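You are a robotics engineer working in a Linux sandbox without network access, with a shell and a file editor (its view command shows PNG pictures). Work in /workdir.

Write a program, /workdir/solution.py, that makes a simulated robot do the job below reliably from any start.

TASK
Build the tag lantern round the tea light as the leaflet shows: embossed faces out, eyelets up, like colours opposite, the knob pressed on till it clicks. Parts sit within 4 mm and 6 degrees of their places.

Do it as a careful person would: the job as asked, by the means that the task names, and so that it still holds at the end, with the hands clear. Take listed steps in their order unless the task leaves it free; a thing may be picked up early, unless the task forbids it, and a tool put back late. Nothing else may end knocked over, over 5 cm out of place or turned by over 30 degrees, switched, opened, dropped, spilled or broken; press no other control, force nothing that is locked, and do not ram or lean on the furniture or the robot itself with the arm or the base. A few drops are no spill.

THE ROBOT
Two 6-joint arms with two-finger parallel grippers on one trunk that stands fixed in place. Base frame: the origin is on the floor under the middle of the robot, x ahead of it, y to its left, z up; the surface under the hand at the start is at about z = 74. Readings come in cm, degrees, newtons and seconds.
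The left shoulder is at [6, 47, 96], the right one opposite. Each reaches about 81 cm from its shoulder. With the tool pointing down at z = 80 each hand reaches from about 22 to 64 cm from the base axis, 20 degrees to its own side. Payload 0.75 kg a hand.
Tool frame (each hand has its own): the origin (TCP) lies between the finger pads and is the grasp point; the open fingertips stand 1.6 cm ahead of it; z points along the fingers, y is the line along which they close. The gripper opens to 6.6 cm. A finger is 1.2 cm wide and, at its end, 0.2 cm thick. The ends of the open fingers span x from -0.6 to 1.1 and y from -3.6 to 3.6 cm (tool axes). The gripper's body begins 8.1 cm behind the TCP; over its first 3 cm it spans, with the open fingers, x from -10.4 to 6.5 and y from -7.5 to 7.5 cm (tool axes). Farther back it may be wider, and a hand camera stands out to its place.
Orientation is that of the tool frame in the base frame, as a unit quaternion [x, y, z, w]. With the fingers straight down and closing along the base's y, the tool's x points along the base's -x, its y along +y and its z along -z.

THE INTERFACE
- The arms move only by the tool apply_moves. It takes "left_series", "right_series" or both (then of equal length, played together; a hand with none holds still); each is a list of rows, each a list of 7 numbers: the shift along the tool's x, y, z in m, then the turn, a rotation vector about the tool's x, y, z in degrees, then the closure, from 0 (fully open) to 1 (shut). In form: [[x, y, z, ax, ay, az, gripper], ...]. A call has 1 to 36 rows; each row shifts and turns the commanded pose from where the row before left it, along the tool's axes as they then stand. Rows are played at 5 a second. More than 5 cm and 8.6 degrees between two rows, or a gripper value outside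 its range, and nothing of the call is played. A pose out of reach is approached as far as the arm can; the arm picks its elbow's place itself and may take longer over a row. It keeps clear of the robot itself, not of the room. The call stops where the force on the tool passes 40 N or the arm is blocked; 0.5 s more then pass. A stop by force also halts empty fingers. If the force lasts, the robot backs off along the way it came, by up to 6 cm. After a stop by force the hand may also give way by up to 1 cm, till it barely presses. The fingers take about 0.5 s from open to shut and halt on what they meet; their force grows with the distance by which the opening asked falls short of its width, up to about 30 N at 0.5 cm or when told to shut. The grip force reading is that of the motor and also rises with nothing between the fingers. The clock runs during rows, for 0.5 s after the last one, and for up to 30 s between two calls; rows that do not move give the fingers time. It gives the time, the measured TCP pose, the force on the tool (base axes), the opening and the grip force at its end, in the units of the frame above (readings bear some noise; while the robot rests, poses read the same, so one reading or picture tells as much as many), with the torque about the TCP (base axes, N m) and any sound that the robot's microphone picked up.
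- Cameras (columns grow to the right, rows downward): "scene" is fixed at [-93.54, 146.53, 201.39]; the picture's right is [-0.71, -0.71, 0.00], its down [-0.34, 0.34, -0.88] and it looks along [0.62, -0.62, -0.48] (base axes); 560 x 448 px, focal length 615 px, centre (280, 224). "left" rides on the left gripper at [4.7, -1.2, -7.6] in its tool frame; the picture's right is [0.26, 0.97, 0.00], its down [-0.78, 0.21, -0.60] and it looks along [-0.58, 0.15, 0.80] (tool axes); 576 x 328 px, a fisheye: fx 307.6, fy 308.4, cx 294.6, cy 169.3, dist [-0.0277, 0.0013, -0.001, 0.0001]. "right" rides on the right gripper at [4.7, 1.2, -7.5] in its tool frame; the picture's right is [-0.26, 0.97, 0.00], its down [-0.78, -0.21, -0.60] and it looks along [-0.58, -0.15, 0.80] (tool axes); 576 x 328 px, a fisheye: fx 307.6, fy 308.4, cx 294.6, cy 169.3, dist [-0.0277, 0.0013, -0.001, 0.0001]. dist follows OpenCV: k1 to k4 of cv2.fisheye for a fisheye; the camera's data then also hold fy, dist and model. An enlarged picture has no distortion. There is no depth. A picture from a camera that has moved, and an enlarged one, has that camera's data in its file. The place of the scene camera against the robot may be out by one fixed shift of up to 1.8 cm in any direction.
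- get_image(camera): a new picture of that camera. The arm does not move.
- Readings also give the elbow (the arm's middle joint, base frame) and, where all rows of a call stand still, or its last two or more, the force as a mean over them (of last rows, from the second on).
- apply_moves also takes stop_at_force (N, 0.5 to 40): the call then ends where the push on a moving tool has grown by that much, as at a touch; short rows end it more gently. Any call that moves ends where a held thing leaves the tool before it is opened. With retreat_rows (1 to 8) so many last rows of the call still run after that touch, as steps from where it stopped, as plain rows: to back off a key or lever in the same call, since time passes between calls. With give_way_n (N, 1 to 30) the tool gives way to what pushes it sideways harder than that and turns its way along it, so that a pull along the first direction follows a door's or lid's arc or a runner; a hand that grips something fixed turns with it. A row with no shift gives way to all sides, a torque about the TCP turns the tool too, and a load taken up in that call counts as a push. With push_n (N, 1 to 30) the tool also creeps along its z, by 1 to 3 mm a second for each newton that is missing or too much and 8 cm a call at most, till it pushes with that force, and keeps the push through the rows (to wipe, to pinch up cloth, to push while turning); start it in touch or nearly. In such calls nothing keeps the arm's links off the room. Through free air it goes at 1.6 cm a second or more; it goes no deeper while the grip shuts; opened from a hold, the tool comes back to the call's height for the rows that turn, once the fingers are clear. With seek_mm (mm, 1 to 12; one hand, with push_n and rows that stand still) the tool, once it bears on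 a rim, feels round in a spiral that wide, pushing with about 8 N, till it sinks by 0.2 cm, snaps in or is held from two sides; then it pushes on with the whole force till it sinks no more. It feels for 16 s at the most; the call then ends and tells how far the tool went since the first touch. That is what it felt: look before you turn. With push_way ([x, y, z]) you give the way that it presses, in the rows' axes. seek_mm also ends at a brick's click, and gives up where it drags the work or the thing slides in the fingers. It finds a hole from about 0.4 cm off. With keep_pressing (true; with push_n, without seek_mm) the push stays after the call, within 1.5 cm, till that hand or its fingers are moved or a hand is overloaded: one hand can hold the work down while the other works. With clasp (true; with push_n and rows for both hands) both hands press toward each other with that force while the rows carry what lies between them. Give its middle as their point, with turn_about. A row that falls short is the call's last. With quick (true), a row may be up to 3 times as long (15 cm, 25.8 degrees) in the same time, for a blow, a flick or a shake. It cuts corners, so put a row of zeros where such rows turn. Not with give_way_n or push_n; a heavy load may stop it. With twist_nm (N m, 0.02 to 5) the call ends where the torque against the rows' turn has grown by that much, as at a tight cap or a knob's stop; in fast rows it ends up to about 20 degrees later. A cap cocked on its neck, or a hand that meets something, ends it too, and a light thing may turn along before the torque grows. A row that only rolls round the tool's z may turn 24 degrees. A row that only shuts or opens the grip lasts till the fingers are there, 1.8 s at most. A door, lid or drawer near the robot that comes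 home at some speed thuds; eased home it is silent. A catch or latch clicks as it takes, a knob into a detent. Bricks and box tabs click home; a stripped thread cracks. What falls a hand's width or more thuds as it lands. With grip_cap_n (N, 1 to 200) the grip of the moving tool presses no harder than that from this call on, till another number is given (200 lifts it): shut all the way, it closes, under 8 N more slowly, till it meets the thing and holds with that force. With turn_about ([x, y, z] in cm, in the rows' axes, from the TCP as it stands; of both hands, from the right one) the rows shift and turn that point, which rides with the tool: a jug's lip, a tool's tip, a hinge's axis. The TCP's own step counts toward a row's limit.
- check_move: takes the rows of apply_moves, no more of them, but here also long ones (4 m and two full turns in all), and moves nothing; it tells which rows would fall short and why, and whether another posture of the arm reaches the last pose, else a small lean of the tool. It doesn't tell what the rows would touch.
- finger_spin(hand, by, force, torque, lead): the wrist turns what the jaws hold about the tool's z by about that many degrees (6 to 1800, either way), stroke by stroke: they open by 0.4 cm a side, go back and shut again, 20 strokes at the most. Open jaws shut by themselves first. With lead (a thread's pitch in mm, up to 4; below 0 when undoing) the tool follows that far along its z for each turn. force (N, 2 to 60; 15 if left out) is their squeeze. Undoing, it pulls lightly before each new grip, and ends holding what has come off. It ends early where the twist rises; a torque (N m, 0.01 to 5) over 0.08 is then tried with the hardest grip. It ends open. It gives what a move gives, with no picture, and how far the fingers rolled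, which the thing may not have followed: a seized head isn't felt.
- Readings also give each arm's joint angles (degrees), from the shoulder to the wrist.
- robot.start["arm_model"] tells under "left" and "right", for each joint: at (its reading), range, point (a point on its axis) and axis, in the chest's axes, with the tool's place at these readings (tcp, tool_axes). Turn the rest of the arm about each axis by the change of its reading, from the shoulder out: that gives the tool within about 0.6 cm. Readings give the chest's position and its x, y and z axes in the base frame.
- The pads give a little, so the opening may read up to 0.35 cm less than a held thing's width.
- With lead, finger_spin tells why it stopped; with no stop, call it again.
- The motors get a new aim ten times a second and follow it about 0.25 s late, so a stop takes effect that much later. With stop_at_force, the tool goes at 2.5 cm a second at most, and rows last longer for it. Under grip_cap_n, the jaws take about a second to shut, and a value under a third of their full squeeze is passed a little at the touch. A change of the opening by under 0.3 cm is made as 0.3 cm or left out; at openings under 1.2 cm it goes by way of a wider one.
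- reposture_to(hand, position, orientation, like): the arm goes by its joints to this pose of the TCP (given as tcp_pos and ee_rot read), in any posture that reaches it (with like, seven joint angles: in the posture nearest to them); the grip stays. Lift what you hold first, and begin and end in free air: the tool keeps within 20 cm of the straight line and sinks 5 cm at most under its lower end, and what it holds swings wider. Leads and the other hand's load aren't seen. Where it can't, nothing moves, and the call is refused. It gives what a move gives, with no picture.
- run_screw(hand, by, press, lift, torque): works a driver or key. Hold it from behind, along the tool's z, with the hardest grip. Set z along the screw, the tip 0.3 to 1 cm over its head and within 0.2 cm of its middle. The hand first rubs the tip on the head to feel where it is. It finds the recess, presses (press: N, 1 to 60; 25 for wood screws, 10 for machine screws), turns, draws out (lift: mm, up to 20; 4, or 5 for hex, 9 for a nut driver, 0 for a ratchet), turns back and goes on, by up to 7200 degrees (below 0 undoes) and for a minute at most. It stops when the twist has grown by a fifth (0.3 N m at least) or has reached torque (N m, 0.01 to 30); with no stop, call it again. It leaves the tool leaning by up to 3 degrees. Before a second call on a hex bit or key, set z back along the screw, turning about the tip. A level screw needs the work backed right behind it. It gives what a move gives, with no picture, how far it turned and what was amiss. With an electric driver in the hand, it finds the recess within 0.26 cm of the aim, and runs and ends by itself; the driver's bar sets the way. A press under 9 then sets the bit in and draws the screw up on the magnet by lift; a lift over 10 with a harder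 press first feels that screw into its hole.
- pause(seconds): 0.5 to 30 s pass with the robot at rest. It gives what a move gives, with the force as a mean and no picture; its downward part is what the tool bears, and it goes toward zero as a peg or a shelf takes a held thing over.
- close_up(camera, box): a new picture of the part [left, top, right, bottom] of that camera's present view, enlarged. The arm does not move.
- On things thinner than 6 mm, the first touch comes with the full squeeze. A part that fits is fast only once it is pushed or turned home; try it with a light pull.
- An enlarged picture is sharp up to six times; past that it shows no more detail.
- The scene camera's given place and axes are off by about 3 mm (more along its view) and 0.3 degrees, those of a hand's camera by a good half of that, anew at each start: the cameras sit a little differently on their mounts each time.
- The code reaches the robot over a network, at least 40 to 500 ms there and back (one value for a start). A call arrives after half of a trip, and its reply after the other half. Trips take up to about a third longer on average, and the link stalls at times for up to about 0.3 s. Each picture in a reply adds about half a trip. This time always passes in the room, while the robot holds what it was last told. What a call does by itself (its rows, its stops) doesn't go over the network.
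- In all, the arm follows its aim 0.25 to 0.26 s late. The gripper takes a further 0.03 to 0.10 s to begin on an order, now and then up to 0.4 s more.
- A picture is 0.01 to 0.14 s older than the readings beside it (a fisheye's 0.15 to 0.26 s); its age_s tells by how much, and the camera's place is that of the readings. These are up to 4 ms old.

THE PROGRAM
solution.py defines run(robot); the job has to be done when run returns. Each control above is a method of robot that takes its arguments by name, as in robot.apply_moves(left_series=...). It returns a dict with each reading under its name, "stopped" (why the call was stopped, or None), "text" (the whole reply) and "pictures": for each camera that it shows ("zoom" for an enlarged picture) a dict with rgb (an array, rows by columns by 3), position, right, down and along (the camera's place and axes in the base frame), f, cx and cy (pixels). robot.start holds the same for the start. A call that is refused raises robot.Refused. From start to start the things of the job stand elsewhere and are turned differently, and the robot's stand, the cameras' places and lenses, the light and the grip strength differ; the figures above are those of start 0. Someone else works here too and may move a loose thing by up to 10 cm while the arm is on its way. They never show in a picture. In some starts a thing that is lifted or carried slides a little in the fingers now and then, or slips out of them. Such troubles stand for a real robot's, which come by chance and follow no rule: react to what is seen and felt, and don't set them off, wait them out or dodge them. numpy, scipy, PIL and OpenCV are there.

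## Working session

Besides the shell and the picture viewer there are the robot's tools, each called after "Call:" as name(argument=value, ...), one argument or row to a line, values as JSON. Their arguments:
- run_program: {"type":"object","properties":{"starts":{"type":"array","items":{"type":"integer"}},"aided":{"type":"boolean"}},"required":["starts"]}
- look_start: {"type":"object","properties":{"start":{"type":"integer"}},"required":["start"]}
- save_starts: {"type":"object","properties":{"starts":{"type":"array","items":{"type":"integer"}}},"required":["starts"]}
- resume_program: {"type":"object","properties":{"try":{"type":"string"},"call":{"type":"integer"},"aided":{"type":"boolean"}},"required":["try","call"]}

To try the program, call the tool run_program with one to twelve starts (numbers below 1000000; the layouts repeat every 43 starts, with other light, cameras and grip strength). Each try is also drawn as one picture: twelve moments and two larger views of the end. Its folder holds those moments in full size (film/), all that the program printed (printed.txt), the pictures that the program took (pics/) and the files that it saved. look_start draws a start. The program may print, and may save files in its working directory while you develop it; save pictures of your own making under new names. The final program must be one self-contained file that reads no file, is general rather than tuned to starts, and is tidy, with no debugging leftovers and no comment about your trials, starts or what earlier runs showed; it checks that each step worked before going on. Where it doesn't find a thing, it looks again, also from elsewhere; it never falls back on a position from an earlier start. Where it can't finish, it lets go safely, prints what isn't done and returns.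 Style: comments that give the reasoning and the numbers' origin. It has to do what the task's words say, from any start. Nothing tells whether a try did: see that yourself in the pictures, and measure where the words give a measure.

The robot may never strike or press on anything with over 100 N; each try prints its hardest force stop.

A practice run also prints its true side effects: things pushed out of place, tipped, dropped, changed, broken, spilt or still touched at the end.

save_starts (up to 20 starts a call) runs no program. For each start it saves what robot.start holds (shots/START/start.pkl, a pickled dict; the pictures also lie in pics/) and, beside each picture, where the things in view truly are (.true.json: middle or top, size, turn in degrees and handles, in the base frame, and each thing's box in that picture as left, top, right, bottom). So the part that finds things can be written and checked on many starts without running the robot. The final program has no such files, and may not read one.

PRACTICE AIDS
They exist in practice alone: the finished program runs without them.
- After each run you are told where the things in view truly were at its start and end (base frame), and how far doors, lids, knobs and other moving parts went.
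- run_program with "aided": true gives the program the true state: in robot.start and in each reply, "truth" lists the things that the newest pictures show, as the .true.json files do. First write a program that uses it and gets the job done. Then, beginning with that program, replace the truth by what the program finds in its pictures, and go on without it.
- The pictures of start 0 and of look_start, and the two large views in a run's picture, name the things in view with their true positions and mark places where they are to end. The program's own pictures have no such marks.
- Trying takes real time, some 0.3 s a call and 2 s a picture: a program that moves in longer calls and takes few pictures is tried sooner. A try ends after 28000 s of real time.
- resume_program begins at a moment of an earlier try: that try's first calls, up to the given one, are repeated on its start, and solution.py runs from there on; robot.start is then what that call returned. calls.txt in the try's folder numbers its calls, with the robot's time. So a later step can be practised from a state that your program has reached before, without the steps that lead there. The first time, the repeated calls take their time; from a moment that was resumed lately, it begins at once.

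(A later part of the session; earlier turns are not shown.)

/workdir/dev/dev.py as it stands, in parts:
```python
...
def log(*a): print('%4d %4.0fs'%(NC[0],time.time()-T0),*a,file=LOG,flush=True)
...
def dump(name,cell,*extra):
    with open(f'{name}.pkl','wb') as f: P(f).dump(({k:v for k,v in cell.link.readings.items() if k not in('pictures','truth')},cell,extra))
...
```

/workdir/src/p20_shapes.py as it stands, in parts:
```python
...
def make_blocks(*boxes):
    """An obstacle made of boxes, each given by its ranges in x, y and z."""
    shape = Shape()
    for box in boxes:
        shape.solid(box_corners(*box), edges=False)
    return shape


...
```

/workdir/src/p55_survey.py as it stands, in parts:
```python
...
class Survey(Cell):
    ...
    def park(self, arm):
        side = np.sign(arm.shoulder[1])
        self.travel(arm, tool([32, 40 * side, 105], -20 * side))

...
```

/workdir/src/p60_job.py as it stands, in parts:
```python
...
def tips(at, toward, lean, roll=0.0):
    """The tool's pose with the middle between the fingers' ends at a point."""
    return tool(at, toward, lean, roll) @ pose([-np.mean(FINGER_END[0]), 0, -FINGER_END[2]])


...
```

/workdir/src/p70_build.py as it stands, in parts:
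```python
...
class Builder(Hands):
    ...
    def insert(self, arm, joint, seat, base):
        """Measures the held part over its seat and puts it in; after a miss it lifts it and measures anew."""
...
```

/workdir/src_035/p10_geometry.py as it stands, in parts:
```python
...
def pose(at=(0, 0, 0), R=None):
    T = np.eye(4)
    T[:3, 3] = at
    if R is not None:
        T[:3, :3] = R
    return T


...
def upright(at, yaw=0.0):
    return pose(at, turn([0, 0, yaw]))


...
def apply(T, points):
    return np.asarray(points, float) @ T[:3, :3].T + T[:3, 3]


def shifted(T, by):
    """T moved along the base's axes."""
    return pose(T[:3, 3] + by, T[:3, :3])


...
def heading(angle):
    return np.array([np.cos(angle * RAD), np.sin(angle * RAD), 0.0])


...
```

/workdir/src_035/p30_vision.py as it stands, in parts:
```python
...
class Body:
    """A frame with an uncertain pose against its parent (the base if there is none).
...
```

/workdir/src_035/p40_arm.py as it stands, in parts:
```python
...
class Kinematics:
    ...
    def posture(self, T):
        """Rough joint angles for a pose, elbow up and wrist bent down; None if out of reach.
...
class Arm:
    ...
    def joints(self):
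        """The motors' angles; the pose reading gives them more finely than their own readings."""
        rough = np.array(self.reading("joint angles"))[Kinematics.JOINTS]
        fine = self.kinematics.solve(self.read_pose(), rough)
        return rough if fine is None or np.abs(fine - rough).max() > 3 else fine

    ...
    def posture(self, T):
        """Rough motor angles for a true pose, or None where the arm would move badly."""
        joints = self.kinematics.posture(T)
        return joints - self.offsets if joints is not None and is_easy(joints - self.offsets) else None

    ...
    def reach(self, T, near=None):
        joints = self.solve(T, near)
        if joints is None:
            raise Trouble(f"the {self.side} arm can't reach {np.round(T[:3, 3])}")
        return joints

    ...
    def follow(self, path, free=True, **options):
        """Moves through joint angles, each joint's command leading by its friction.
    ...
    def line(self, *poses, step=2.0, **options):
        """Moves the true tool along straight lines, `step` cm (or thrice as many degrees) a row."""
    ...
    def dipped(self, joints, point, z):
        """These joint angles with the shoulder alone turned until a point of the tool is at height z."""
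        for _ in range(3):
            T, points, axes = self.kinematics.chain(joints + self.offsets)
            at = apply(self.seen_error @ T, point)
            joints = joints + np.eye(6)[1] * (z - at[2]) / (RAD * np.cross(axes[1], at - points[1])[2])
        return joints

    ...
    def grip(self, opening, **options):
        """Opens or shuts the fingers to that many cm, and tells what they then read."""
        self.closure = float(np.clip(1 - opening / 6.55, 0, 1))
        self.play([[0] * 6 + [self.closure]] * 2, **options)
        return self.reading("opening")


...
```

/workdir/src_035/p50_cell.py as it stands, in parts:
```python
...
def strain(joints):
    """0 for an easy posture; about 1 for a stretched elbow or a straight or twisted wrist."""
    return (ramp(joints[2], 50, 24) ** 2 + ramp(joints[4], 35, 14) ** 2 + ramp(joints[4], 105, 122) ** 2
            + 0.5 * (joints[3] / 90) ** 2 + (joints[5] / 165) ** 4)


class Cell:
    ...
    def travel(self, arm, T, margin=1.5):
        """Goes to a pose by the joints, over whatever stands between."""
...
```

```bash
cd /workdir; grep -n "checkpoint 07" runs/037_start114/log.txt; awk '/checkpoint 07/{f=1} f' runs/037_start114/log.txt | cut -c1-330 | head -90
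```

```text
186: 501  547s == checkpoint 07
 501  547s == checkpoint 07
 501  547s plan right tag pick lean 0 toward 93 x [-0.2   0.98  0.  ] seat lean 0 toward 80 x [ 0.24 -0.97 -0.  ] [38.43 -4.87 76.2 ] tilt 0 q [ 32.  33.  82.   2.  67. 113.] [ 51.  41.  64.   2.  77. -51.]
 509  555s   at grip [  0.87 130.  ] tag at [ 46.33 -19.81  80.22] yaw -168 tilt 0.3 | err [0.23 0.99 0.02] yaw 1 true tilt 90
 510  555s   settled [-0.53 -0.29  0.24] mm
 511  556s took [  0.47 134.  ] open 0.11 F [2.8, 1.7, 1.1] tag at [ 46.32 -19.86  80.25] yaw -168 tilt 0.2 | err [0.22 0.94 0.05] yaw 1 true tilt 90
 512  557s   touchy line miss [ 0.03  0.03 -0.25 -0.08  0.29  0.04] F [0.9, -0.6, -4.0] 
 519  569s   side 0.95 foot at [35.19 -6.04 75.1 ] yaw 12 tilt 0.0 | err [0.19 0.86 0.  ] yaw 1 true tilt 0
 521  574s   measure rel [0.68 0.48 1.86] [-0.5  0.2  1.8] grooves [[-0.79, -3.58], [-0.59, 2.7]] own/side 0.88/140 0.77/123 sup [0.9, 0.97, 0.95, 0.96, 0.94, 0.83] pads [-0.    0.01  0.12] [0.  0.3 0. ] tops [[-0.0, -0.01], [-0.0, -0.02]]
 523  575s   touchy line miss [ 0.06 -0.01  0.25 -0.01 -0.28  0.01] F [2.2, 3.5, 1.8] 
 525  576s   side 0.95 foot at [35.2  -6.02 75.1 ] yaw 12 tilt 0.0 | err [0.2  0.88 0.  ] yaw 1 true tilt 0
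 527  579s   measure rel [ 0.09 -0.04  0.54] [-0.1 -0.3  0.1] grooves [[-0.1, -3.11], [-0.09, 3.19]] own/side 0.91/137 0.81/144 sup [0.89, 0.96, 0.94, 0.88, 0.93, 0.86] pads [-0.    0.01  0.12] [0.  0.3 0. ] tops [[-0.01, -0.01], [-0.0, -0.01]]
 529  580s   lined up [[0.3, -0.8], [0.1, -0.8]] rel [ 0.08 -0.03  0.45] [-0.1 -0.3  0.1]
 530  581s   dipped rel [-0.01 -0.23 -0.77] [-0.9  0.3  0.2] F [0.0, -0.3, 3.7]
 532  584s   side 0.88 foot at [35.22 -5.99 75.1 ] yaw 12 tilt 0.0 | err [0.22 0.91 0.  ] yaw 1 true tilt 0
 534  589s   measure rel [ 0.01 -0.12 -0.75] [-0.8  0.4 -0.1] grooves [[-0.0, -3.08], [-0.01, 3.34]] own/side 0.92/114 0.81/149 sup [0.86, 0.96, 0.92, 0.91, 0.94, 0.86] pads [0.01 0.02 0.05] [0.1 0.2 0. ] tops [[-0.02, -0.16], [-0.04, -0.03]]
 535  591s   touchy line miss [-0.09 -0.08 -0.18 -0.29  0.17  0.17] F [7.2, 8.6, 0.6] 
 536  593s   touchy line miss [-0.17 -0.25 -0.19 -0.16 -0.04  0.33] F [1.8, 0.6, 2.5] 
 538  595s   side 0.71 foot at [35.23 -5.85 75.1 ] yaw 13 tilt 0.0 | err [0.23 1.05 0.  ] yaw 2 true tilt 0
 540  601s   measure rel [-0.15 -0.3  -7.23] [-0.5  0.   0.3] grooves [[0.13, -3.04], [0.17, 3.52]] own/side 0.90/70 0.74/112 sup [0.85, 0.59, 0.87, 0.92, 0.98, 0.8] pads [-0.   -0.01  0.15] [0.1 0.4 0.3] tops [[-0.03, -0.14], [-0.01, 0.14]]
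 541  605s   touchy line miss [ 0.13 -0.2   0.72  0.23 -0.44 -0.12] F [0.0, -0.8, 9.5] 
 542  609s   touchy line miss [-0.06 -0.15 -0.31 -0.44 -0.02  0.03] F [-5.5, -7.3, -4.4] 
 544  617s !! RECOVER tag Lost("the foot isn't where it should be") ['keep_trying:236', '<lambda>:224', 'place:261', 'insert:332', 'measure:332', 'side_views:321']
 544  618s == checkpoint rec544
 544  618s    support [   0.08 1145.  ]
 545  620s   touchy line miss [ 0.09 -0.07 -0.35 -0.47 -0.05 -0.08] F [-6.2, -8.7, -5.9] 
 560  669s !! RECOVER tag Lost("the foot isn't where it should be") ['keep_trying:232', 'recover:294', 'find_lantern:148']
 560  669s == checkpoint rec560
 560  669s    support [  0.01 572.  ]
 574  706s !! RECOVER tag Lost("the foot isn't where it should be") ['keep_trying:232', 'recover:294', 'find_lantern:148']
 574  706s == checkpoint rec574
 574  706s    support [  0.01 569.  ]
 588  748s !! RECOVER tag Lost("the foot isn't where it should be") ['keep_trying:232', 'recover:294', 'find_lantern:148']
 588  748s == checkpoint rec588
 588  748s    support [  0.02 338.  ]
 603  790s !! RECOVER tag Lost("the foot isn't where it should be") ['keep_trying:232', 'recover:294', 'find_lantern:148']
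 603  790s == checkpoint rec603
 603  790s    support [  0. 564.]
 618  829s !! RECOVER tag Lost("the foot isn't where it should be") ['keep_trying:232', 'recover:294', 'find_lantern:148']
 618  829s == checkpoint rec618
 618  829s    support [  0. 571.]
 632  858s !! RECOVER tag Lost("the foot isn't where it should be") ['keep_trying:232', 'recover:294', 'find_lantern:148']
 632  858s == checkpoint rec632
 632  858s    support [  0.01 577.  ]
 647  889s !! RECOVER tag Lost("the foot isn't where it should be") ['keep_trying:232', 'recover:294', 'find_lantern:148']
 647  889s == checkpoint rec647
 647  889s    support [  0.01 570.  ]
 662  922s !! RECOVER tag Lost("the foot isn't where it should be") ['keep_trying:232', 'recover:294', 'find_lantern:148']
 662  922s == checkpoint rec662
 662  922s    support [  0.01 569.  ]
 676  950s !! RECOVER tag Lost("the foot isn't where it should be") ['keep_trying:232', 'recover:294', 'find_lantern:148']
 676  950s == checkpoint rec676
 676  951s    support [  0. 578.]
 691  983s !! RECOVER tag Lost("the foot isn't where it should be") ['keep_trying:232', 'recover:294', 'find_lantern:148']
 691  983s == checkpoint rec691
 691  983s    support [  0.01 575.  ]
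 705 1010s Traceback (most recent call last):
  File "solution.py", line 5, in run
    c=Builder(robot); c.build(); c.clear_hands(); log('ALL DONE')
                      ~~~~~~~^^
  File "/workdir/src/p70_build.py", line 43, in build
    self.set_tags()
    ~~~~~~~~~~~~~^^
  File "/workdir/src/p70_build.py", line 173, in set_tags
    self.fit(self.right, tag, self.foot, [upright(PITCH * heading(side), side) for side in allowed], self.posts)
    ~~~~~~~~^^^^^^^^^^^^^^^^^^^^^^^^^^^^^^^^^^^^^^^^^^^^^^^^^^^^^^^^^^^^^^^^^^^^^^^^^^^^^^^^^^^^^^^^^^^^^^^^^^^^
  File "/workdir/dev/dev.py", line 31, in w
    r=f(self,*a,**k); g(self,r,*a,**k); return r
  File "/workdir/src/p70_build.py", line 224, in fit
    self.keep_trying(arm, part, lambda: self.place(arm, part, parent, seats, base))
    ~~~~~~~~~~~~~~~~^^^^^^^^^^^^^^^^^^^^^^^^^^^^^^^^^^^^^^^^^^^^^^^^^^^^^^^^^^^^^^^
  File "/workdir/src/p70_build.py", line 241, in keep_trying
    raise Trouble(f"the {part.name} could not be put in its place")
load.Trouble: the tag could not be put in its place
```

```bash
cd /workdir; cat runs/037_start93/log.txt | cut -c1-200 | tail -40; ls runs/037_start93 runs/037_start114 | head -120
```

```text
   1    1s mount left [  1. 178.] [ 0.08 -0.01 -0.19]
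   2    2s mount right [  0.99 178.  ] [ 0.22 -0.01 -0.01]
   6    7s   examine foot [36.5 -3. ] share 0.31
   7    9s   examine foot [33. -5.] share 0.31
  10   13s   examine foot [ 46.  -21.5] share 0.36
  11   14s   examine foot [40.  -1.5] share 0.22
  14   19s   examine foot [36.  -7.5] share 0.25
  15   20s   examine foot [ 44.5 -21.5] share 0.24
  18   23s   examine foot [ 66. -16.] share 0.29
  19   24s   examine foot [63.5 12. ] share 0.34
  19   24s Traceback (most recent call last):
  File "solution.py", line 5, in run
    c=Builder(robot); c.build(); c.clear_hands(); log('ALL DONE')
                      ~~~~~~~^^
  File "/workdir/src/p70_build.py", line 39, in build
    self.survey()
    ~~~~~~~~~~~^^
  File "/workdir/src/p55_survey.py", line 77, in survey
    self.calibrate()
    ~~~~~~~~~~~~~~^^
  File "/workdir/src/p55_survey.py", line 118, in calibrate
    self.sight_foot(arm, slant, swing, bool(sightings))
    ~~~~~~~~~~~~~~~^^^^^^^^^^^^^^^^^^^^^^^^^^^^^^^^^^^^
  File "/workdir/src/p55_survey.py", line 139, in sight_foot
    raise Lost(self.foot)
load.Lost: the foot isn't where it should be

runs/037_start114:
calls.txt
cp_02.pkl
cp_03.pkl
cp_04.pkl
cp_05.pkl
cp_06.pkl
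cp_07.pkl
cp_rec544.pkl
cp_rec560.pkl
cp_rec574.pkl
cp_rec588.pkl
cp_rec603.pkl
cp_rec618.pkl
cp_rec632.pkl
cp_rec647.pkl
cp_rec662.pkl
cp_rec676.pkl
cp_rec691.pkl
film
film.png
kd.npy
log.txt
moves.txt
pics
printed.txt
solution.py
v0006_001_ex_foot.jpg
v0009_002_ex_foot.jpg
v0012_003_ex_foot.jpg
v0016_004_ex_foot.jpg
v0019_005_ex_foot.jpg
v0022_006_ex_foot.jpg
v0029_007_over.jpg
v0036_008_over.jpg
v0039_009_board.jpg
v0042_010_board.jpg
v0045_011_ex_frame.jpg
v0047_012_in_frame.jpg
v0051_013_ex_tealight.jpg
v0051_014_in_tealight.jpg
v0054_015_ex_tealight.jpg
v0056_016_in_tealight.jpg
v0059_017_ex_roof.jpg
v0061_018_in_roof.jpg
v0068_019_over.jpg
v0071_020_ex_knob.jpg
v0073_021_in_knob.jpg
v0080_022_take.jpg
v0096_023_take.jpg
v0112_024_take.jpg
v0122_025_m_tealight.jpg
v0127_026_m_tealight.jpg
v0140_027_c_tealight.jpg
v0147_028_take.jpg
v0160_029_m_post.jpg
v0165_030_m_post.jpg
v0179_031_m_post.jpg
v0184_032_m_post.jpg
v0200_033_m_post.jpg
v0205_034_m_post.jpg
v0220_035_c_post.jpg
v0227_036_take.jpg
v0242_037_m_post.jpg
v0247_038_m_post.jpg
v0261_039_m_post.jpg
v0266_040_m_post.jpg
v0281_041_m_post.jpg
v0286_042_m_post.jpg
v0301_043_c_post.jpg
v0308_044_take.jpg
v0325_045_m_post.jpg
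v0330_046_m_post.jpg
v0345_047_c_post.jpg
v0352_048_take.jpg
v0370_049_m_post.jpg
v0375_050_m_post.jpg
v0390_051_c_post.jpg
v0397_052_take.jpg
v0415_053_m_tag.jpg
v0421_054_m_tag.jpg
v0439_055_m_tag.jpg
v0444_056_m_tag.jpg
v0450_057_m_tag.jpg
v0460_058_m_tag.jpg
v0466_059_m_tag.jpg
v0488_060_m_tag.jpg
v0494_061_m_tag.jpg
v0501_062_c_tag.jpg
v0509_063_take.jpg
v0521_064_m_tag.jpg
v0527_065_m_tag.jpg
v0534_066_m_tag.jpg
v0540_067_m_tag.jpg
v0544_068_lost.jpg
v0560_069_lost.jpg
v0574_070_lost.jpg
v0588_071_lost.jpg
v0603_072_lost.jpg
v0618_073_lost.jpg
v0632_074_lost.jpg
v0647_075_lost.jpg
v0662_076_lost.jpg
v0676_077_lost.jpg
v0691_078_lost.jpg

runs/037_start93:
calls.txt
film
film.png
log.txt
moves.txt
pics
printed.txt
solution.py
v0006_001_ex_foot.jpg
v0007_002_ex_foot.jpg
v0010_003_ex_foot.jpg
v0011_004_ex_foot.jpg
v0014_005_ex_foot.jpg
```

View /workdir/runs/037_start114/v0540_067_m_tag.jpg

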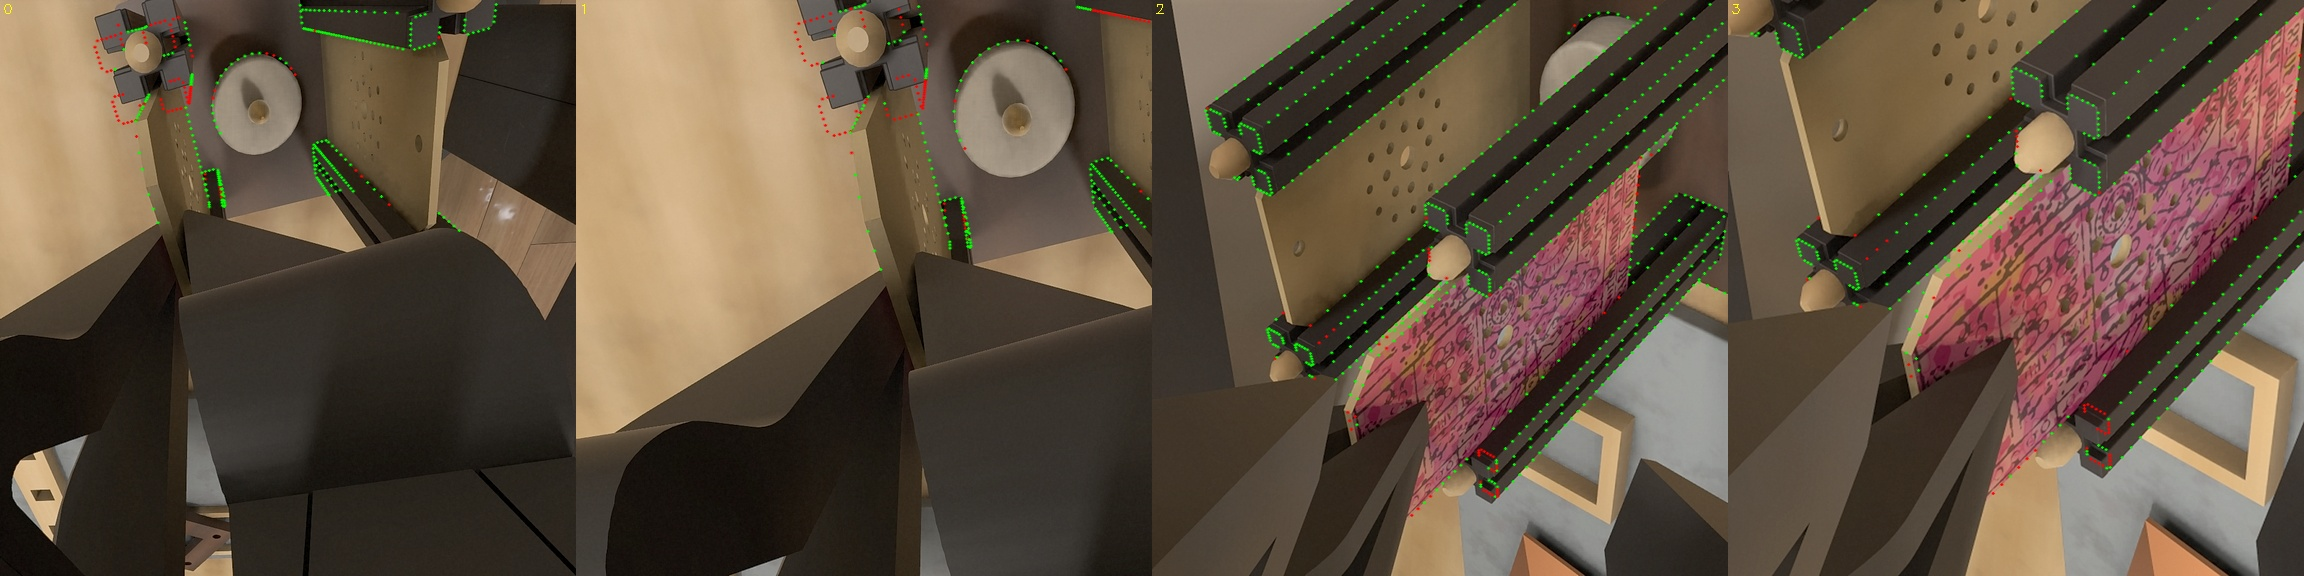

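View /workdir/runs/037_start114/v0534_066_m_tag.jpg

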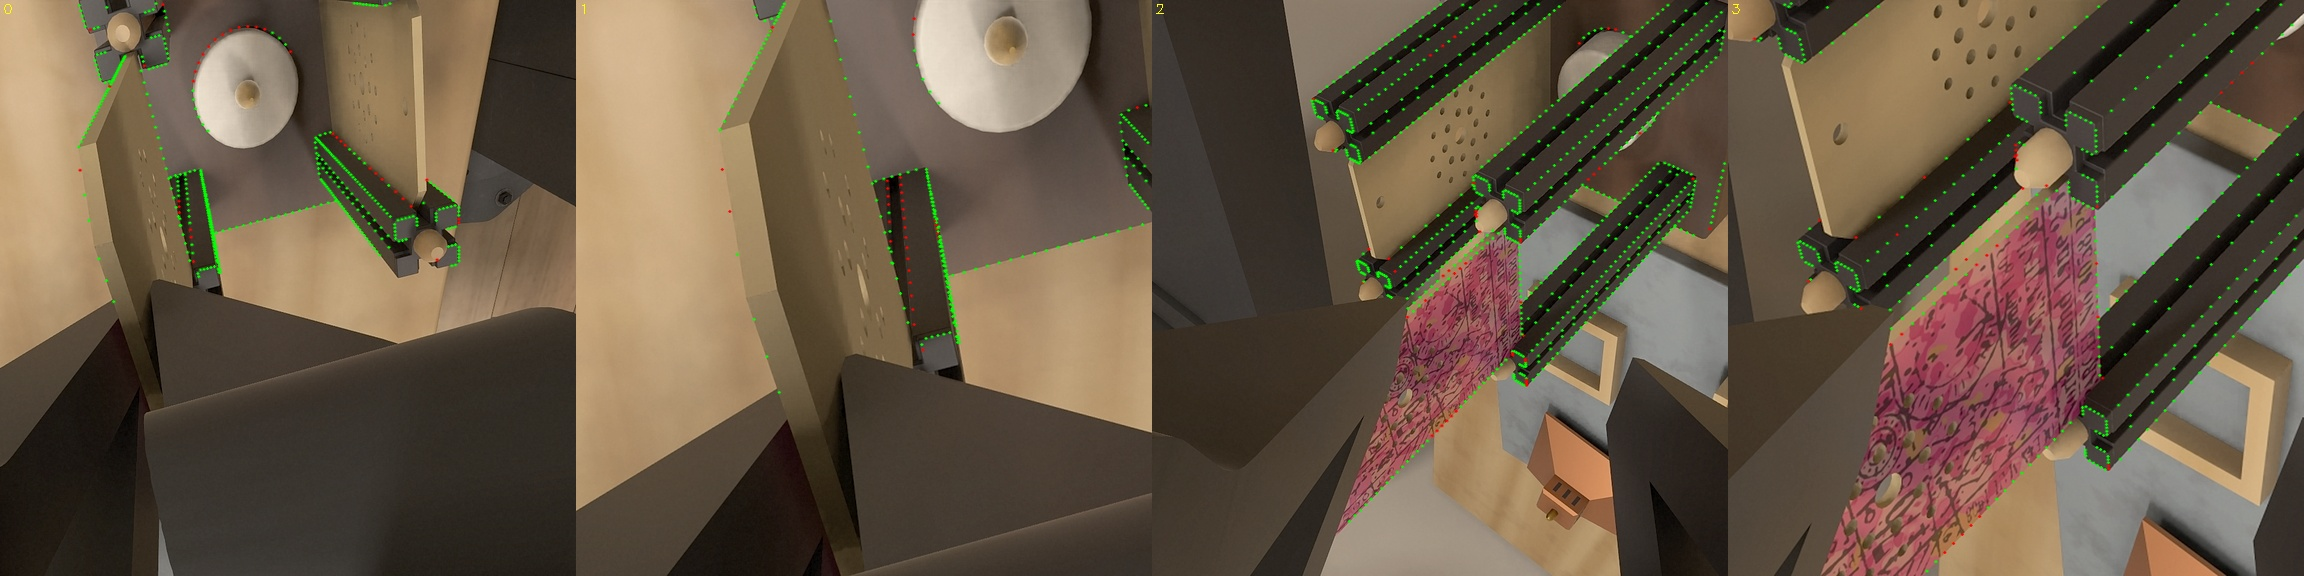

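```bash
cd /workdir; cat > /tmp/s2.py <<'E'
import re,glob,numpy as np
np.set_printoptions(precision=2,suppress=True,linewidth=200)
def vec(s): return np.array([float(x) for x in re.findall(r'-?\d+\.?\d*',s)])
rows=[]
for f in sorted(glob.glob('runs/03[3567]_start*/log.txt')):
    L=open(f).read().split('\n'); q=None
    for i,l in enumerate(L):
        if ' plan ' in l and ' tag ' in l: q=l
        if 'measure rel' in l and 'grooves' in l:
            r=vec(l.split('rel')[1].split(']')[0])
            if r[2]<-4:
                g=vec(l.split('grooves')[1].split('own')[0]).reshape(2,2)
                m2=vec(L[i-2].split('miss')[1].split(']')[0]); m1=vec(L[i-3].split('miss')[1].split(']')[0])
                p=L[i-4]; r0=vec(p.split('rel')[1].split(']')[0]); g0=vec(p.split('grooves')[1].split('own')[0]).reshape(2,2)
                fy=float(L[i-1].split('yaw')[1].split()[0]); fc=vec(L[i-1].split('foot at')[1].split(']')[0])
                sp=vec(q.split('seat')[1].split(']')[1]); yaw=np.arctan2(*(sp[:2]-fc[:2])[::-1]); yaw=np.radians(fy+90*round((np.degrees(yaw)-fy)/90))
                R=np.array([[np.cos(yaw),np.sin(yaw)],[-np.sin(yaw),np.cos(yaw)]])
                rows.append((f[5:-8],np.degrees(yaw),r0[:2],R@m1[:2],m1[2],R@m2[:2],m2[2],np.ptp(g0[:,1]),np.ptp(g[:,1])))
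A=np.array([np.r_[r[1],r[2],r[3],r[4],r[5],r[6],r[7],r[8]] for r in rows])
print(len(A))
for name,sel in (('ok',A[:,-1]<6.5),('mid',(A[:,-1]>=6.5)&(A[:,-1]<6.65)),('bad',A[:,-1]>=6.65)):
    print(name,sel.sum(),'rms',np.sqrt((A[sel,1:9]**2).mean(0)),'mean',A[sel,1:].mean(0))
for r,a in zip(rows,A):
    if a[-1]>6.52: print(r[0],a)
E
python /tmp/s2.py
```

```text
Traceback (most recent call last):
  File "/tmp/s2.py", line 12, in <module>
    g=vec(l.split('grooves')[1].split('own')[0]).reshape(2,2)
ValueError: cannot reshape array of size 20 into shape (2,2)
```

```bash
cd /workdir; sed -i "s/split('own')\[0\]/split(']]')[0]/g" /tmp/s2.py; python /tmp/s2.py
```

```text
Traceback (most recent call last):
  File "/tmp/s2.py", line 14, in <module>
    p=L[i-4]; r0=vec(p.split('rel')[1].split(']')[0]); g0=vec(p.split('grooves')[1].split(']]')[0]).reshape(2,2)
                                                              ~~~~~~~~~~~~~~~~~~^^^
IndexError: list index out of range
```

```bash
cd /workdir; python - <<'E'
s=open('/tmp/s2.py').read()
s=s.replace("p=L[i-4]; r0","p=L[i-4]\n                if 'grooves' not in p: continue\n                r0")
open('/tmp/s2.py','w').write(s)
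E
python /tmp/s2.py
```

```text
116
ok 77 rms [0.05 0.11 0.08 0.07 0.15 0.11 0.08 0.32] mean [-0.01  0.01 -0.01 -0.01  0.05 -0.01 -0.    0.25  6.38  6.35]
mid 25 rms [0.04 0.1  0.07 0.1  0.11 0.1  0.15 0.26] mean [ 0.   -0.01 -0.02 -0.    0.01 -0.01 -0.01  0.2   6.37  6.57]
bad 14 rms [0.04 0.07 0.07 0.07 0.16 0.08 0.18 0.37] mean [ 0.    0.01  0.   -0.    0.09  0.03  0.06  0.31  6.38  6.72]
036_start101 [100.    -0.04   0.     0.1   -0.02  -0.09   0.    -0.15   0.06   6.29   6.62]
036_start101 [101.    -0.01  -0.04   0.05  -0.12   0.32   0.04  -0.17   0.23   6.4    6.78]
036_start101 [102.    -0.    -0.02  -0.04  -0.1    0.07   0.06  -0.23   0.18   6.57   6.66]
036_start28 [-79.    -0.05   0.07   0.02   0.08  -0.03   0.02   0.1    0.14   6.38   6.69]
036_start28 [-79.     0.05   0.05  -0.08   0.01   0.04  -0.05   0.16   0.07   6.36   6.68]
036_start28 [-80.     0.04  -0.05  -0.12  -0.02   0.08  -0.01   0.08   0.16   6.31   6.55]
036_start29 [101.    -0.05   0.11  -0.06  -0.16   0.13   0.18  -0.15   0.23   6.39   6.6 ]
036_start29 [-80.     0.05   0.08   0.04   0.    -0.03  -0.     0.11   0.13   6.38   6.65]
036_start29 [-80.     0.05   0.05  -0.03   0.07   0.21   0.02   0.07   0.17   6.33   6.53]
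036_start74 [101.    -0.03   0.05  -0.04   0.04  -0.03  -0.15  -0.01  -0.     6.31   6.61]
036_start74 [-81.     0.04   0.02  -0.03   0.05   0.1    0.06   0.13   0.26   6.27   6.67]
036_start74 [-80.     0.04   0.12  -0.04   0.17   0.08   0.05   0.18   0.15   6.46   6.63]
036_start74 [-80.     0.05   0.07   0.02   0.03   0.09   0.09   0.24   0.18   6.38   6.64]
036_start88 [98.    0.04 -0.14 -0.01 -0.12  0.04  0.04 -0.13  0.46  6.46  6.62]
036_start95 [-80.     0.04   0.04  -0.07  -0.02  -0.09   0.04   0.18   0.16   6.35   6.71]
036_start95 [-80.     0.04  -0.15  -0.1    0.05   0.08   0.07   0.15   0.16   6.45   6.56]
037_start109 [-79.     0.04  -0.09  -0.09   0.11   0.07   0.05   0.19   0.29   6.28   6.57]
037_start109 [-79.    -0.02  -0.08   0.01   0.15   0.06   0.01   0.2    0.25   6.29   6.61]
037_start113 [10.    0.07  0.05  0.13  0.02 -0.08  0.19  0.23  0.68  6.33  6.72]
037_start113 [101.    -0.04   0.11   0.01  -0.    -0.09   0.05  -0.12   0.53   6.36   6.53]
037_start113 [-80.     0.04   0.03  -0.05   0.09   0.28  -0.1    0.16   0.27   6.3    6.75]
037_start113 [-80.    -0.01   0.15  -0.05   0.09   0.24   0.     0.18   0.27   6.54   6.7 ]
037_start113 [-80.    -0.04  -0.04  -0.02   0.01  -0.    -0.11   0.16   0.19   6.49   6.7 ]
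037_start114 [13.    0.01 -0.12 -0.11 -0.06 -0.18 -0.22 -0.21 -0.19  6.42  6.56]
037_start115 [102.    -0.03   0.12  -0.06   0.    -0.15  -0.23  -0.13   0.25   6.42   6.56]
037_start115 [-80.    -0.01  -0.08  -0.02   0.04  -0.14  -0.03   0.05   0.18   6.29   6.53]
037_start140 [103.    -0.05  -0.09   0.01  -0.09   0.21   0.01  -0.16   0.78   6.36   6.91]
037_start140 [103.    -0.04  -0.04  -0.05  -0.07   0.02   0.04  -0.2    0.59   6.3    6.68]
037_start140 [-79.     0.05   0.09  -0.14   0.13   0.18  -0.1    0.18   0.28   6.39   6.57]
037_start146 [10.    0.05 -0.17  0.02 -0.16 -0.16 -0.06 -0.24  0.11  6.52  6.63]
037_start158 [-80.     0.03  -0.02  -0.03   0.02   0.07   0.03   0.11   0.23   6.29   6.55]
037_start88 [99.   -0.03 -0.05  0.07  0.02 -0.07  0.14 -0.13  0.55  6.28  6.61]
037_start88 [10.   -0.06 -0.07  0.14  0.07  0.16  0.15  0.22  0.33  6.34  6.78]
```

```bash
cd /workdir; cat > solution.py <<'E'
import sys; sys.path.insert(0,'/workdir/dev')
from dev import *
def run(robot):
    c=Builder(robot); arm=c.right; out=[]
    c.furniture.append(Body(np.eye(4), make_blocks(((25, 70), (-55, 45), (70, 90)))))
    c.park(c.left); c.park(arm); arm.grip(0)
    low=np.array([0.3,0,10.1])
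    for side in (10,100,190,280):
      for scheme in (0,1,2,3):
        try:
            c.park(arm)
            seat=upright(np.array([35,-6,76.2])+PITCH*heading(side),side)
            opts=[seat@tips(8.5*UP,t,0) for t in (90,-90)]
            T0=min((T for T in opts if arm.posture(shifted(T,11*UP)) is not None),key=lambda T:strain(arm.posture(shifted(T,11*UP))))
            G=lambda d: shifted(T0,(11-d)*UP)
            c.travel(arm,G(-3.2)); arm.line(G(-1.9)); arm.line(G(-1.2),G(-.3),free=False)
            arm.line(G(-.3)); 
            j=arm.joints(); z=apply(arm.pose(),low)[2]
            arm.follow([arm.dipped(j,low,z-1.1*p) for p in (.25,.5,.75,1)],free=False)
            rec=[]; lead=np.zeros(6)
            depths=(2.5,7,10.9) if scheme==0 else (1.6,2.4,3.3,4.4,5.6,7,10.9)
            for d in depths:
                goal=arm.reach(G(d))
                if scheme==3: arm.line(G(d),step=.4)
                else:
                    arm.lag[:,0]+=lead
                    arm.line(G(d),step=.4,free=False)
                    arm.lag[:,0]-=lead
                m=goal-arm.joints()
                if scheme==1: lead+=0.6*m
                rec.append(np.r_[d,apply(arm.pose(),low)-apply(G(d),low),m])
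            out.append((side,scheme,np.array(rec),arm.lag.copy()))
            arm.line(G(-3),step=1,free=False)
        except Trouble as t: log(side,scheme,t)
    pickle.dump(out,open('exp.pkl','wb'))
E
```

```text
(no output)
```

Call:
run_program(
  starts=[114,140,101,113],
)

```text
start 114: the program ran to its end; ended at 490 s after 211 calls; force stops 0; side effects: none; picture: runs/038_start114/film.png
truly, at the start (base frame, cm): lantern foot middle [48.1, 2.8, 75.1], turned 140.0 degrees; battery tea light middle [44.3, 21.6, 76.6], turned -73.0 degrees; grooved post middle [53.5, 35.5, 81.5], turned -90.0 degrees; grooved post middle [53.5, 29.5, 81.5], turned -90.0 degrees; grooved post middle [53.5, 23.5, 81.5], turned -90.0 degrees; grooved post middle [53.5, 17.5, 81.5], turned -90.0 degrees; pink pierced tag middle [46.2, -20.8, 80.2], turned -79.0 degrees; teal pierced tag middle [48.2, -31.6, 80.2], turned -79.0 degrees; pink pierced tag middle [54.1, -30.5, 80.2], turned -79.0 degrees; teal pierced tag middle [52.1, -19.6, 80.2], turned -79.0 degrees; lantern top frame middle [42.6, 32.1, 76.1], turned 59.0 degrees; copper roof middle [35.7, -14.6, 77.4], turned 137.0 degrees; roof knob middle [49.9, -38.5, 75.9], turned -44.0 degrees; lantern post board middle [45.0, 26.5, 75.1], turned -90.0 degrees; lantern tag board middle [43.2, -26.9, 75.5], turned -79.0 degrees
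truly, at the end (base frame, cm): lantern foot middle [48.1, 2.8, 75.1], turned 140.0 degrees; battery tea light middle [44.3, 21.6, 76.6], turned -73.0 degrees; grooved post middle [53.5, 35.5, 81.5], turned -90.0 degrees; grooved post middle [53.5, 29.5, 81.5], turned -90.0 degrees; grooved post middle [53.5, 23.5, 81.5], turned -90.0 degrees; grooved post middle [53.5, 17.5, 81.5], turned -90.0 degrees; pink pierced tag middle [46.2, -20.8, 80.2], turned -79.0 degrees; teal pierced tag middle [48.2, -31.6, 80.2], turned -79.0 degrees; pink pierced tag middle [54.1, -30.5, 80.2], turned -79.0 degrees; teal pierced tag middle [52.1, -19.6, 80.2], turned -79.0 degrees; lantern top frame middle [42.6, 32.1, 76.1], turned 59.0 degrees; copper roof middle [35.7, -14.6, 77.4], turned 137.0 degrees; roof knob middle [49.9, -38.5, 75.9], turned -44.0 degrees; lantern tag board middle [43.2, -26.9, 75.5], turned -79.0 degrees; lantern post board middle [45.0, 26.5, 75.1], turned -90.0 degrees

start 140: the program ran to its end; ended at 512 s after 211 calls; force stops 0; side effects: none; picture: runs/038_start140/film.png
truly, at the start (base frame, cm): lantern foot middle [51.2, -3.2, 75.1], turned -156.0 degrees; battery tea light middle [48.5, 17.7, 76.6], turned -167.0 degrees; grooved post middle [55.3, 29.7, 81.5], turned -94.0 degrees; grooved post middle [54.8, 23.8, 81.5], turned -94.0 degrees; grooved post middle [54.3, 17.8, 81.5], turned -94.0 degrees; grooved post middle [53.9, 11.8, 81.5], turned -94.0 degrees; pink pierced tag middle [48.4, -27.8, 80.2], turned -88.0 degrees; teal pierced tag middle [48.8, -38.8, 80.2], turned -88.0 degrees; pink pierced tag middle [54.8, -38.6, 80.2], turned -88.0 degrees; teal pierced tag middle [54.4, -27.6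, 80.2], turned -88.0 degrees; lantern top frame middle [45.9, 32.0, 75.8], turned -20.0 degrees; copper roof middle [35.4, -19.6, 77.2], turned 76.0 degrees; roof knob middle [44.7, -42.3, 75.9], turned 135.0 degrees; lantern tag board middle [44.6, -33.5, 75.5], turned -88.0 degrees; inking leaflet middle [68.1, 86.0, 85.3], turned -90.0 degrees
truly, at the end (base frame, cm): lantern foot middle [51.2, -3.2, 75.1], turned -156.0 degrees; battery tea light middle [48.5, 17.7, 76.6], turned -167.0 degrees; grooved post middle [55.3, 29.7, 81.5], turned -94.0 degrees; grooved post middle [54.8, 23.8, 81.5], turned -94.0 degrees; grooved post middle [54.3, 17.8, 81.5], turned -94.0 degrees; grooved post middle [53.9, 11.8, 81.5], turned -94.0 degrees; pink pierced tag middle [48.4, -27.8, 80.2], turned -88.0 degrees; teal pierced tag middle [48.8, -38.8, 80.2], turned -88.0 degrees; pink pierced tag middle [54.8, -38.6, 80.2], turned -88.0 degrees; teal pierced tag middle [54.4, -27.6, 80.2], turned -88.0 degrees; lantern top frame middle [45.9, 32.0, 75.8], turned -20.0 degrees; copper roof middle [35.4, -19.6, 77.2], turned 76.0 degrees; roof knob middle [44.7, -42.3, 75.9], turned 135.0 degrees; lantern tag board middle [44.6, -33.5, 75.5], turned -88.0 degrees; lantern post board middle [46.1, 21.4, 75.1], turned -94.0 degrees

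start 101: the program ran to its end; ended at 529 s after 211 calls; force stops 0; side effects: none; picture: runs/038_start101/film.png
truly, at the start (base frame, cm): lantern foot middle [42.8, -1.9, 75.1], turned 110.0 degrees; battery tea light middle [47.7, 21.7, 76.6], turned 59.0 degrees; grooved post middle [55.4, 34.9, 81.5], turned -90.0 degrees; grooved post middle [55.4, 28.9, 81.5], turned -90.0 degrees; grooved post middle [55.4, 22.9, 81.5], turned -90.0 degrees; grooved post middle [55.4, 16.9, 81.5], turned -90.0 degrees; pink pierced tag middle [49.2, -22.9, 80.2], turned -90.0 degrees; teal pierced tag middle [49.2, -33.9, 80.2], turned -90.0 degrees; pink pierced tag middle [55.2, -33.9, 80.2], turned -90.0 degrees; teal pierced tag middle [55.2, -22.9, 80.2], turned -90.0 degrees; lantern top frame middle [46.9, 34.0, 76.0], turned 142.0 degrees; copper roof middle [30.8, -25.9, 77.1], turned -52.0 degrees; roof knob middle [46.2, -35.1, 75.9], turned -63.0 degrees; lantern tag board middle [45.2, -28.5, 75.5], turned -90.0 degrees; lantern post board middle [46.9, 25.9, 75.1], turned -90.0 degrees
truly, at the end (base frame, cm): lantern foot middle [42.8, -1.9, 75.1], turned 110.0 degrees; battery tea light middle [47.7, 21.7, 76.6], turned 59.0 degrees; grooved post middle [55.4, 34.9, 81.5], turned -90.0 degrees; grooved post middle [55.4, 28.9, 81.5], turned -90.0 degrees; grooved post middle [55.4, 22.9, 81.5], turned -90.0 degrees; grooved post middle [55.4, 16.9, 81.5], turned -90.0 degrees; pink pierced tag middle [49.2, -22.9, 80.2], turned -90.0 degrees; teal pierced tag middle [49.2, -33.9, 80.2], turned -90.0 degrees; pink pierced tag middle [55.2, -33.9, 80.2], turned -90.0 degrees; teal pierced tag middle [55.2, -22.9, 80.2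], turned -90.0 degrees; lantern top frame middle [46.9, 34.0, 76.0], turned 142.0 degrees; copper roof middle [30.8, -25.9, 77.1], turned -52.0 degrees; roof knob middle [46.2, -35.1, 75.9], turned -63.0 degrees; lantern tag board middle [45.2, -28.5, 75.5], turned -90.0 degrees; lantern post board middle [46.9, 25.9, 75.1], turned -90.0 degrees

start 113: the program ran to its end; ended at 502 s after 211 calls; force stops 0; side effects: none; picture: runs/038_start113/film.png
truly, at the start (base frame, cm): lantern foot middle [40.5, -0.3, 75.1], turned -148.0 degrees; battery tea light middle [36.8, 15.9, 76.6], turned -101.0 degrees; grooved post middle [53.4, 34.0, 81.5], turned -86.0 degrees; grooved post middle [53.9, 28.0, 81.5], turned -86.0 degrees; grooved post middle [54.3, 22.1, 81.5], turned -86.0 degrees; grooved post middle [54.8, 16.1, 81.5], turned -86.0 degrees; pink pierced tag middle [46.1, -22.7, 80.2], turned -89.0 degrees; teal pierced tag middle [46.2, -33.7, 80.2], turned -89.0 degrees; pink pierced tag middle [52.2, -33.7, 80.2], turned -89.0 degrees; teal pierced tag middle [52.1, -22.7, 80.2], turned -89.0 degrees; lantern top frame middle [42.4, 34.7, 75.8], turned 10.0 degrees; copper roof middle [31.9, -14.0, 77.1], turned -59.0 degrees; roof knob middle [47.9, -43.2, 75.1], turned -122.0 degrees; lantern tag board middle [42.2, -28.3, 75.5], turned -89.0 degrees; lantern post board middle [45.6, 24.4, 75.1], turned -86.0 degrees
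truly, at the end (base frame, cm): lantern foot middle [40.5, -0.3, 75.1], turned -148.0 degrees; battery tea light middle [36.8, 15.9, 76.6], turned -101.0 degrees; grooved post middle [53.4, 34.0, 81.5], turned -86.0 degrees; grooved post middle [53.9, 28.0, 81.5], turned -86.0 degrees; grooved post middle [54.3, 22.1, 81.5], turned -86.0 degrees; grooved post middle [54.8, 16.1, 81.5], turned -86.0 degrees; pink pierced tag middle [46.1, -22.7, 80.2], turned -89.0 degrees; teal pierced tag middle [46.2, -33.7, 80.2], turned -89.0 degrees; pink pierced tag middle [52.2, -33.7, 80.2], turned -89.0 degrees; teal pierced tag middle [52.1, -22.7, 80.2], turned -89.0 degrees; lantern top frame middle [42.4, 34.7, 75.8], turned 10.0 degrees; copper roof middle [31.9, -14.0, 77.1], turned -59.0 degrees; roof knob middle [47.9, -43.2, 75.1], turned -122.0 degrees; lantern tag board middle [42.2, -28.3, 75.5], turned -89.0 degrees; lantern post board middle [45.6, 24.4, 75.1], turned -86.0 degrees
```

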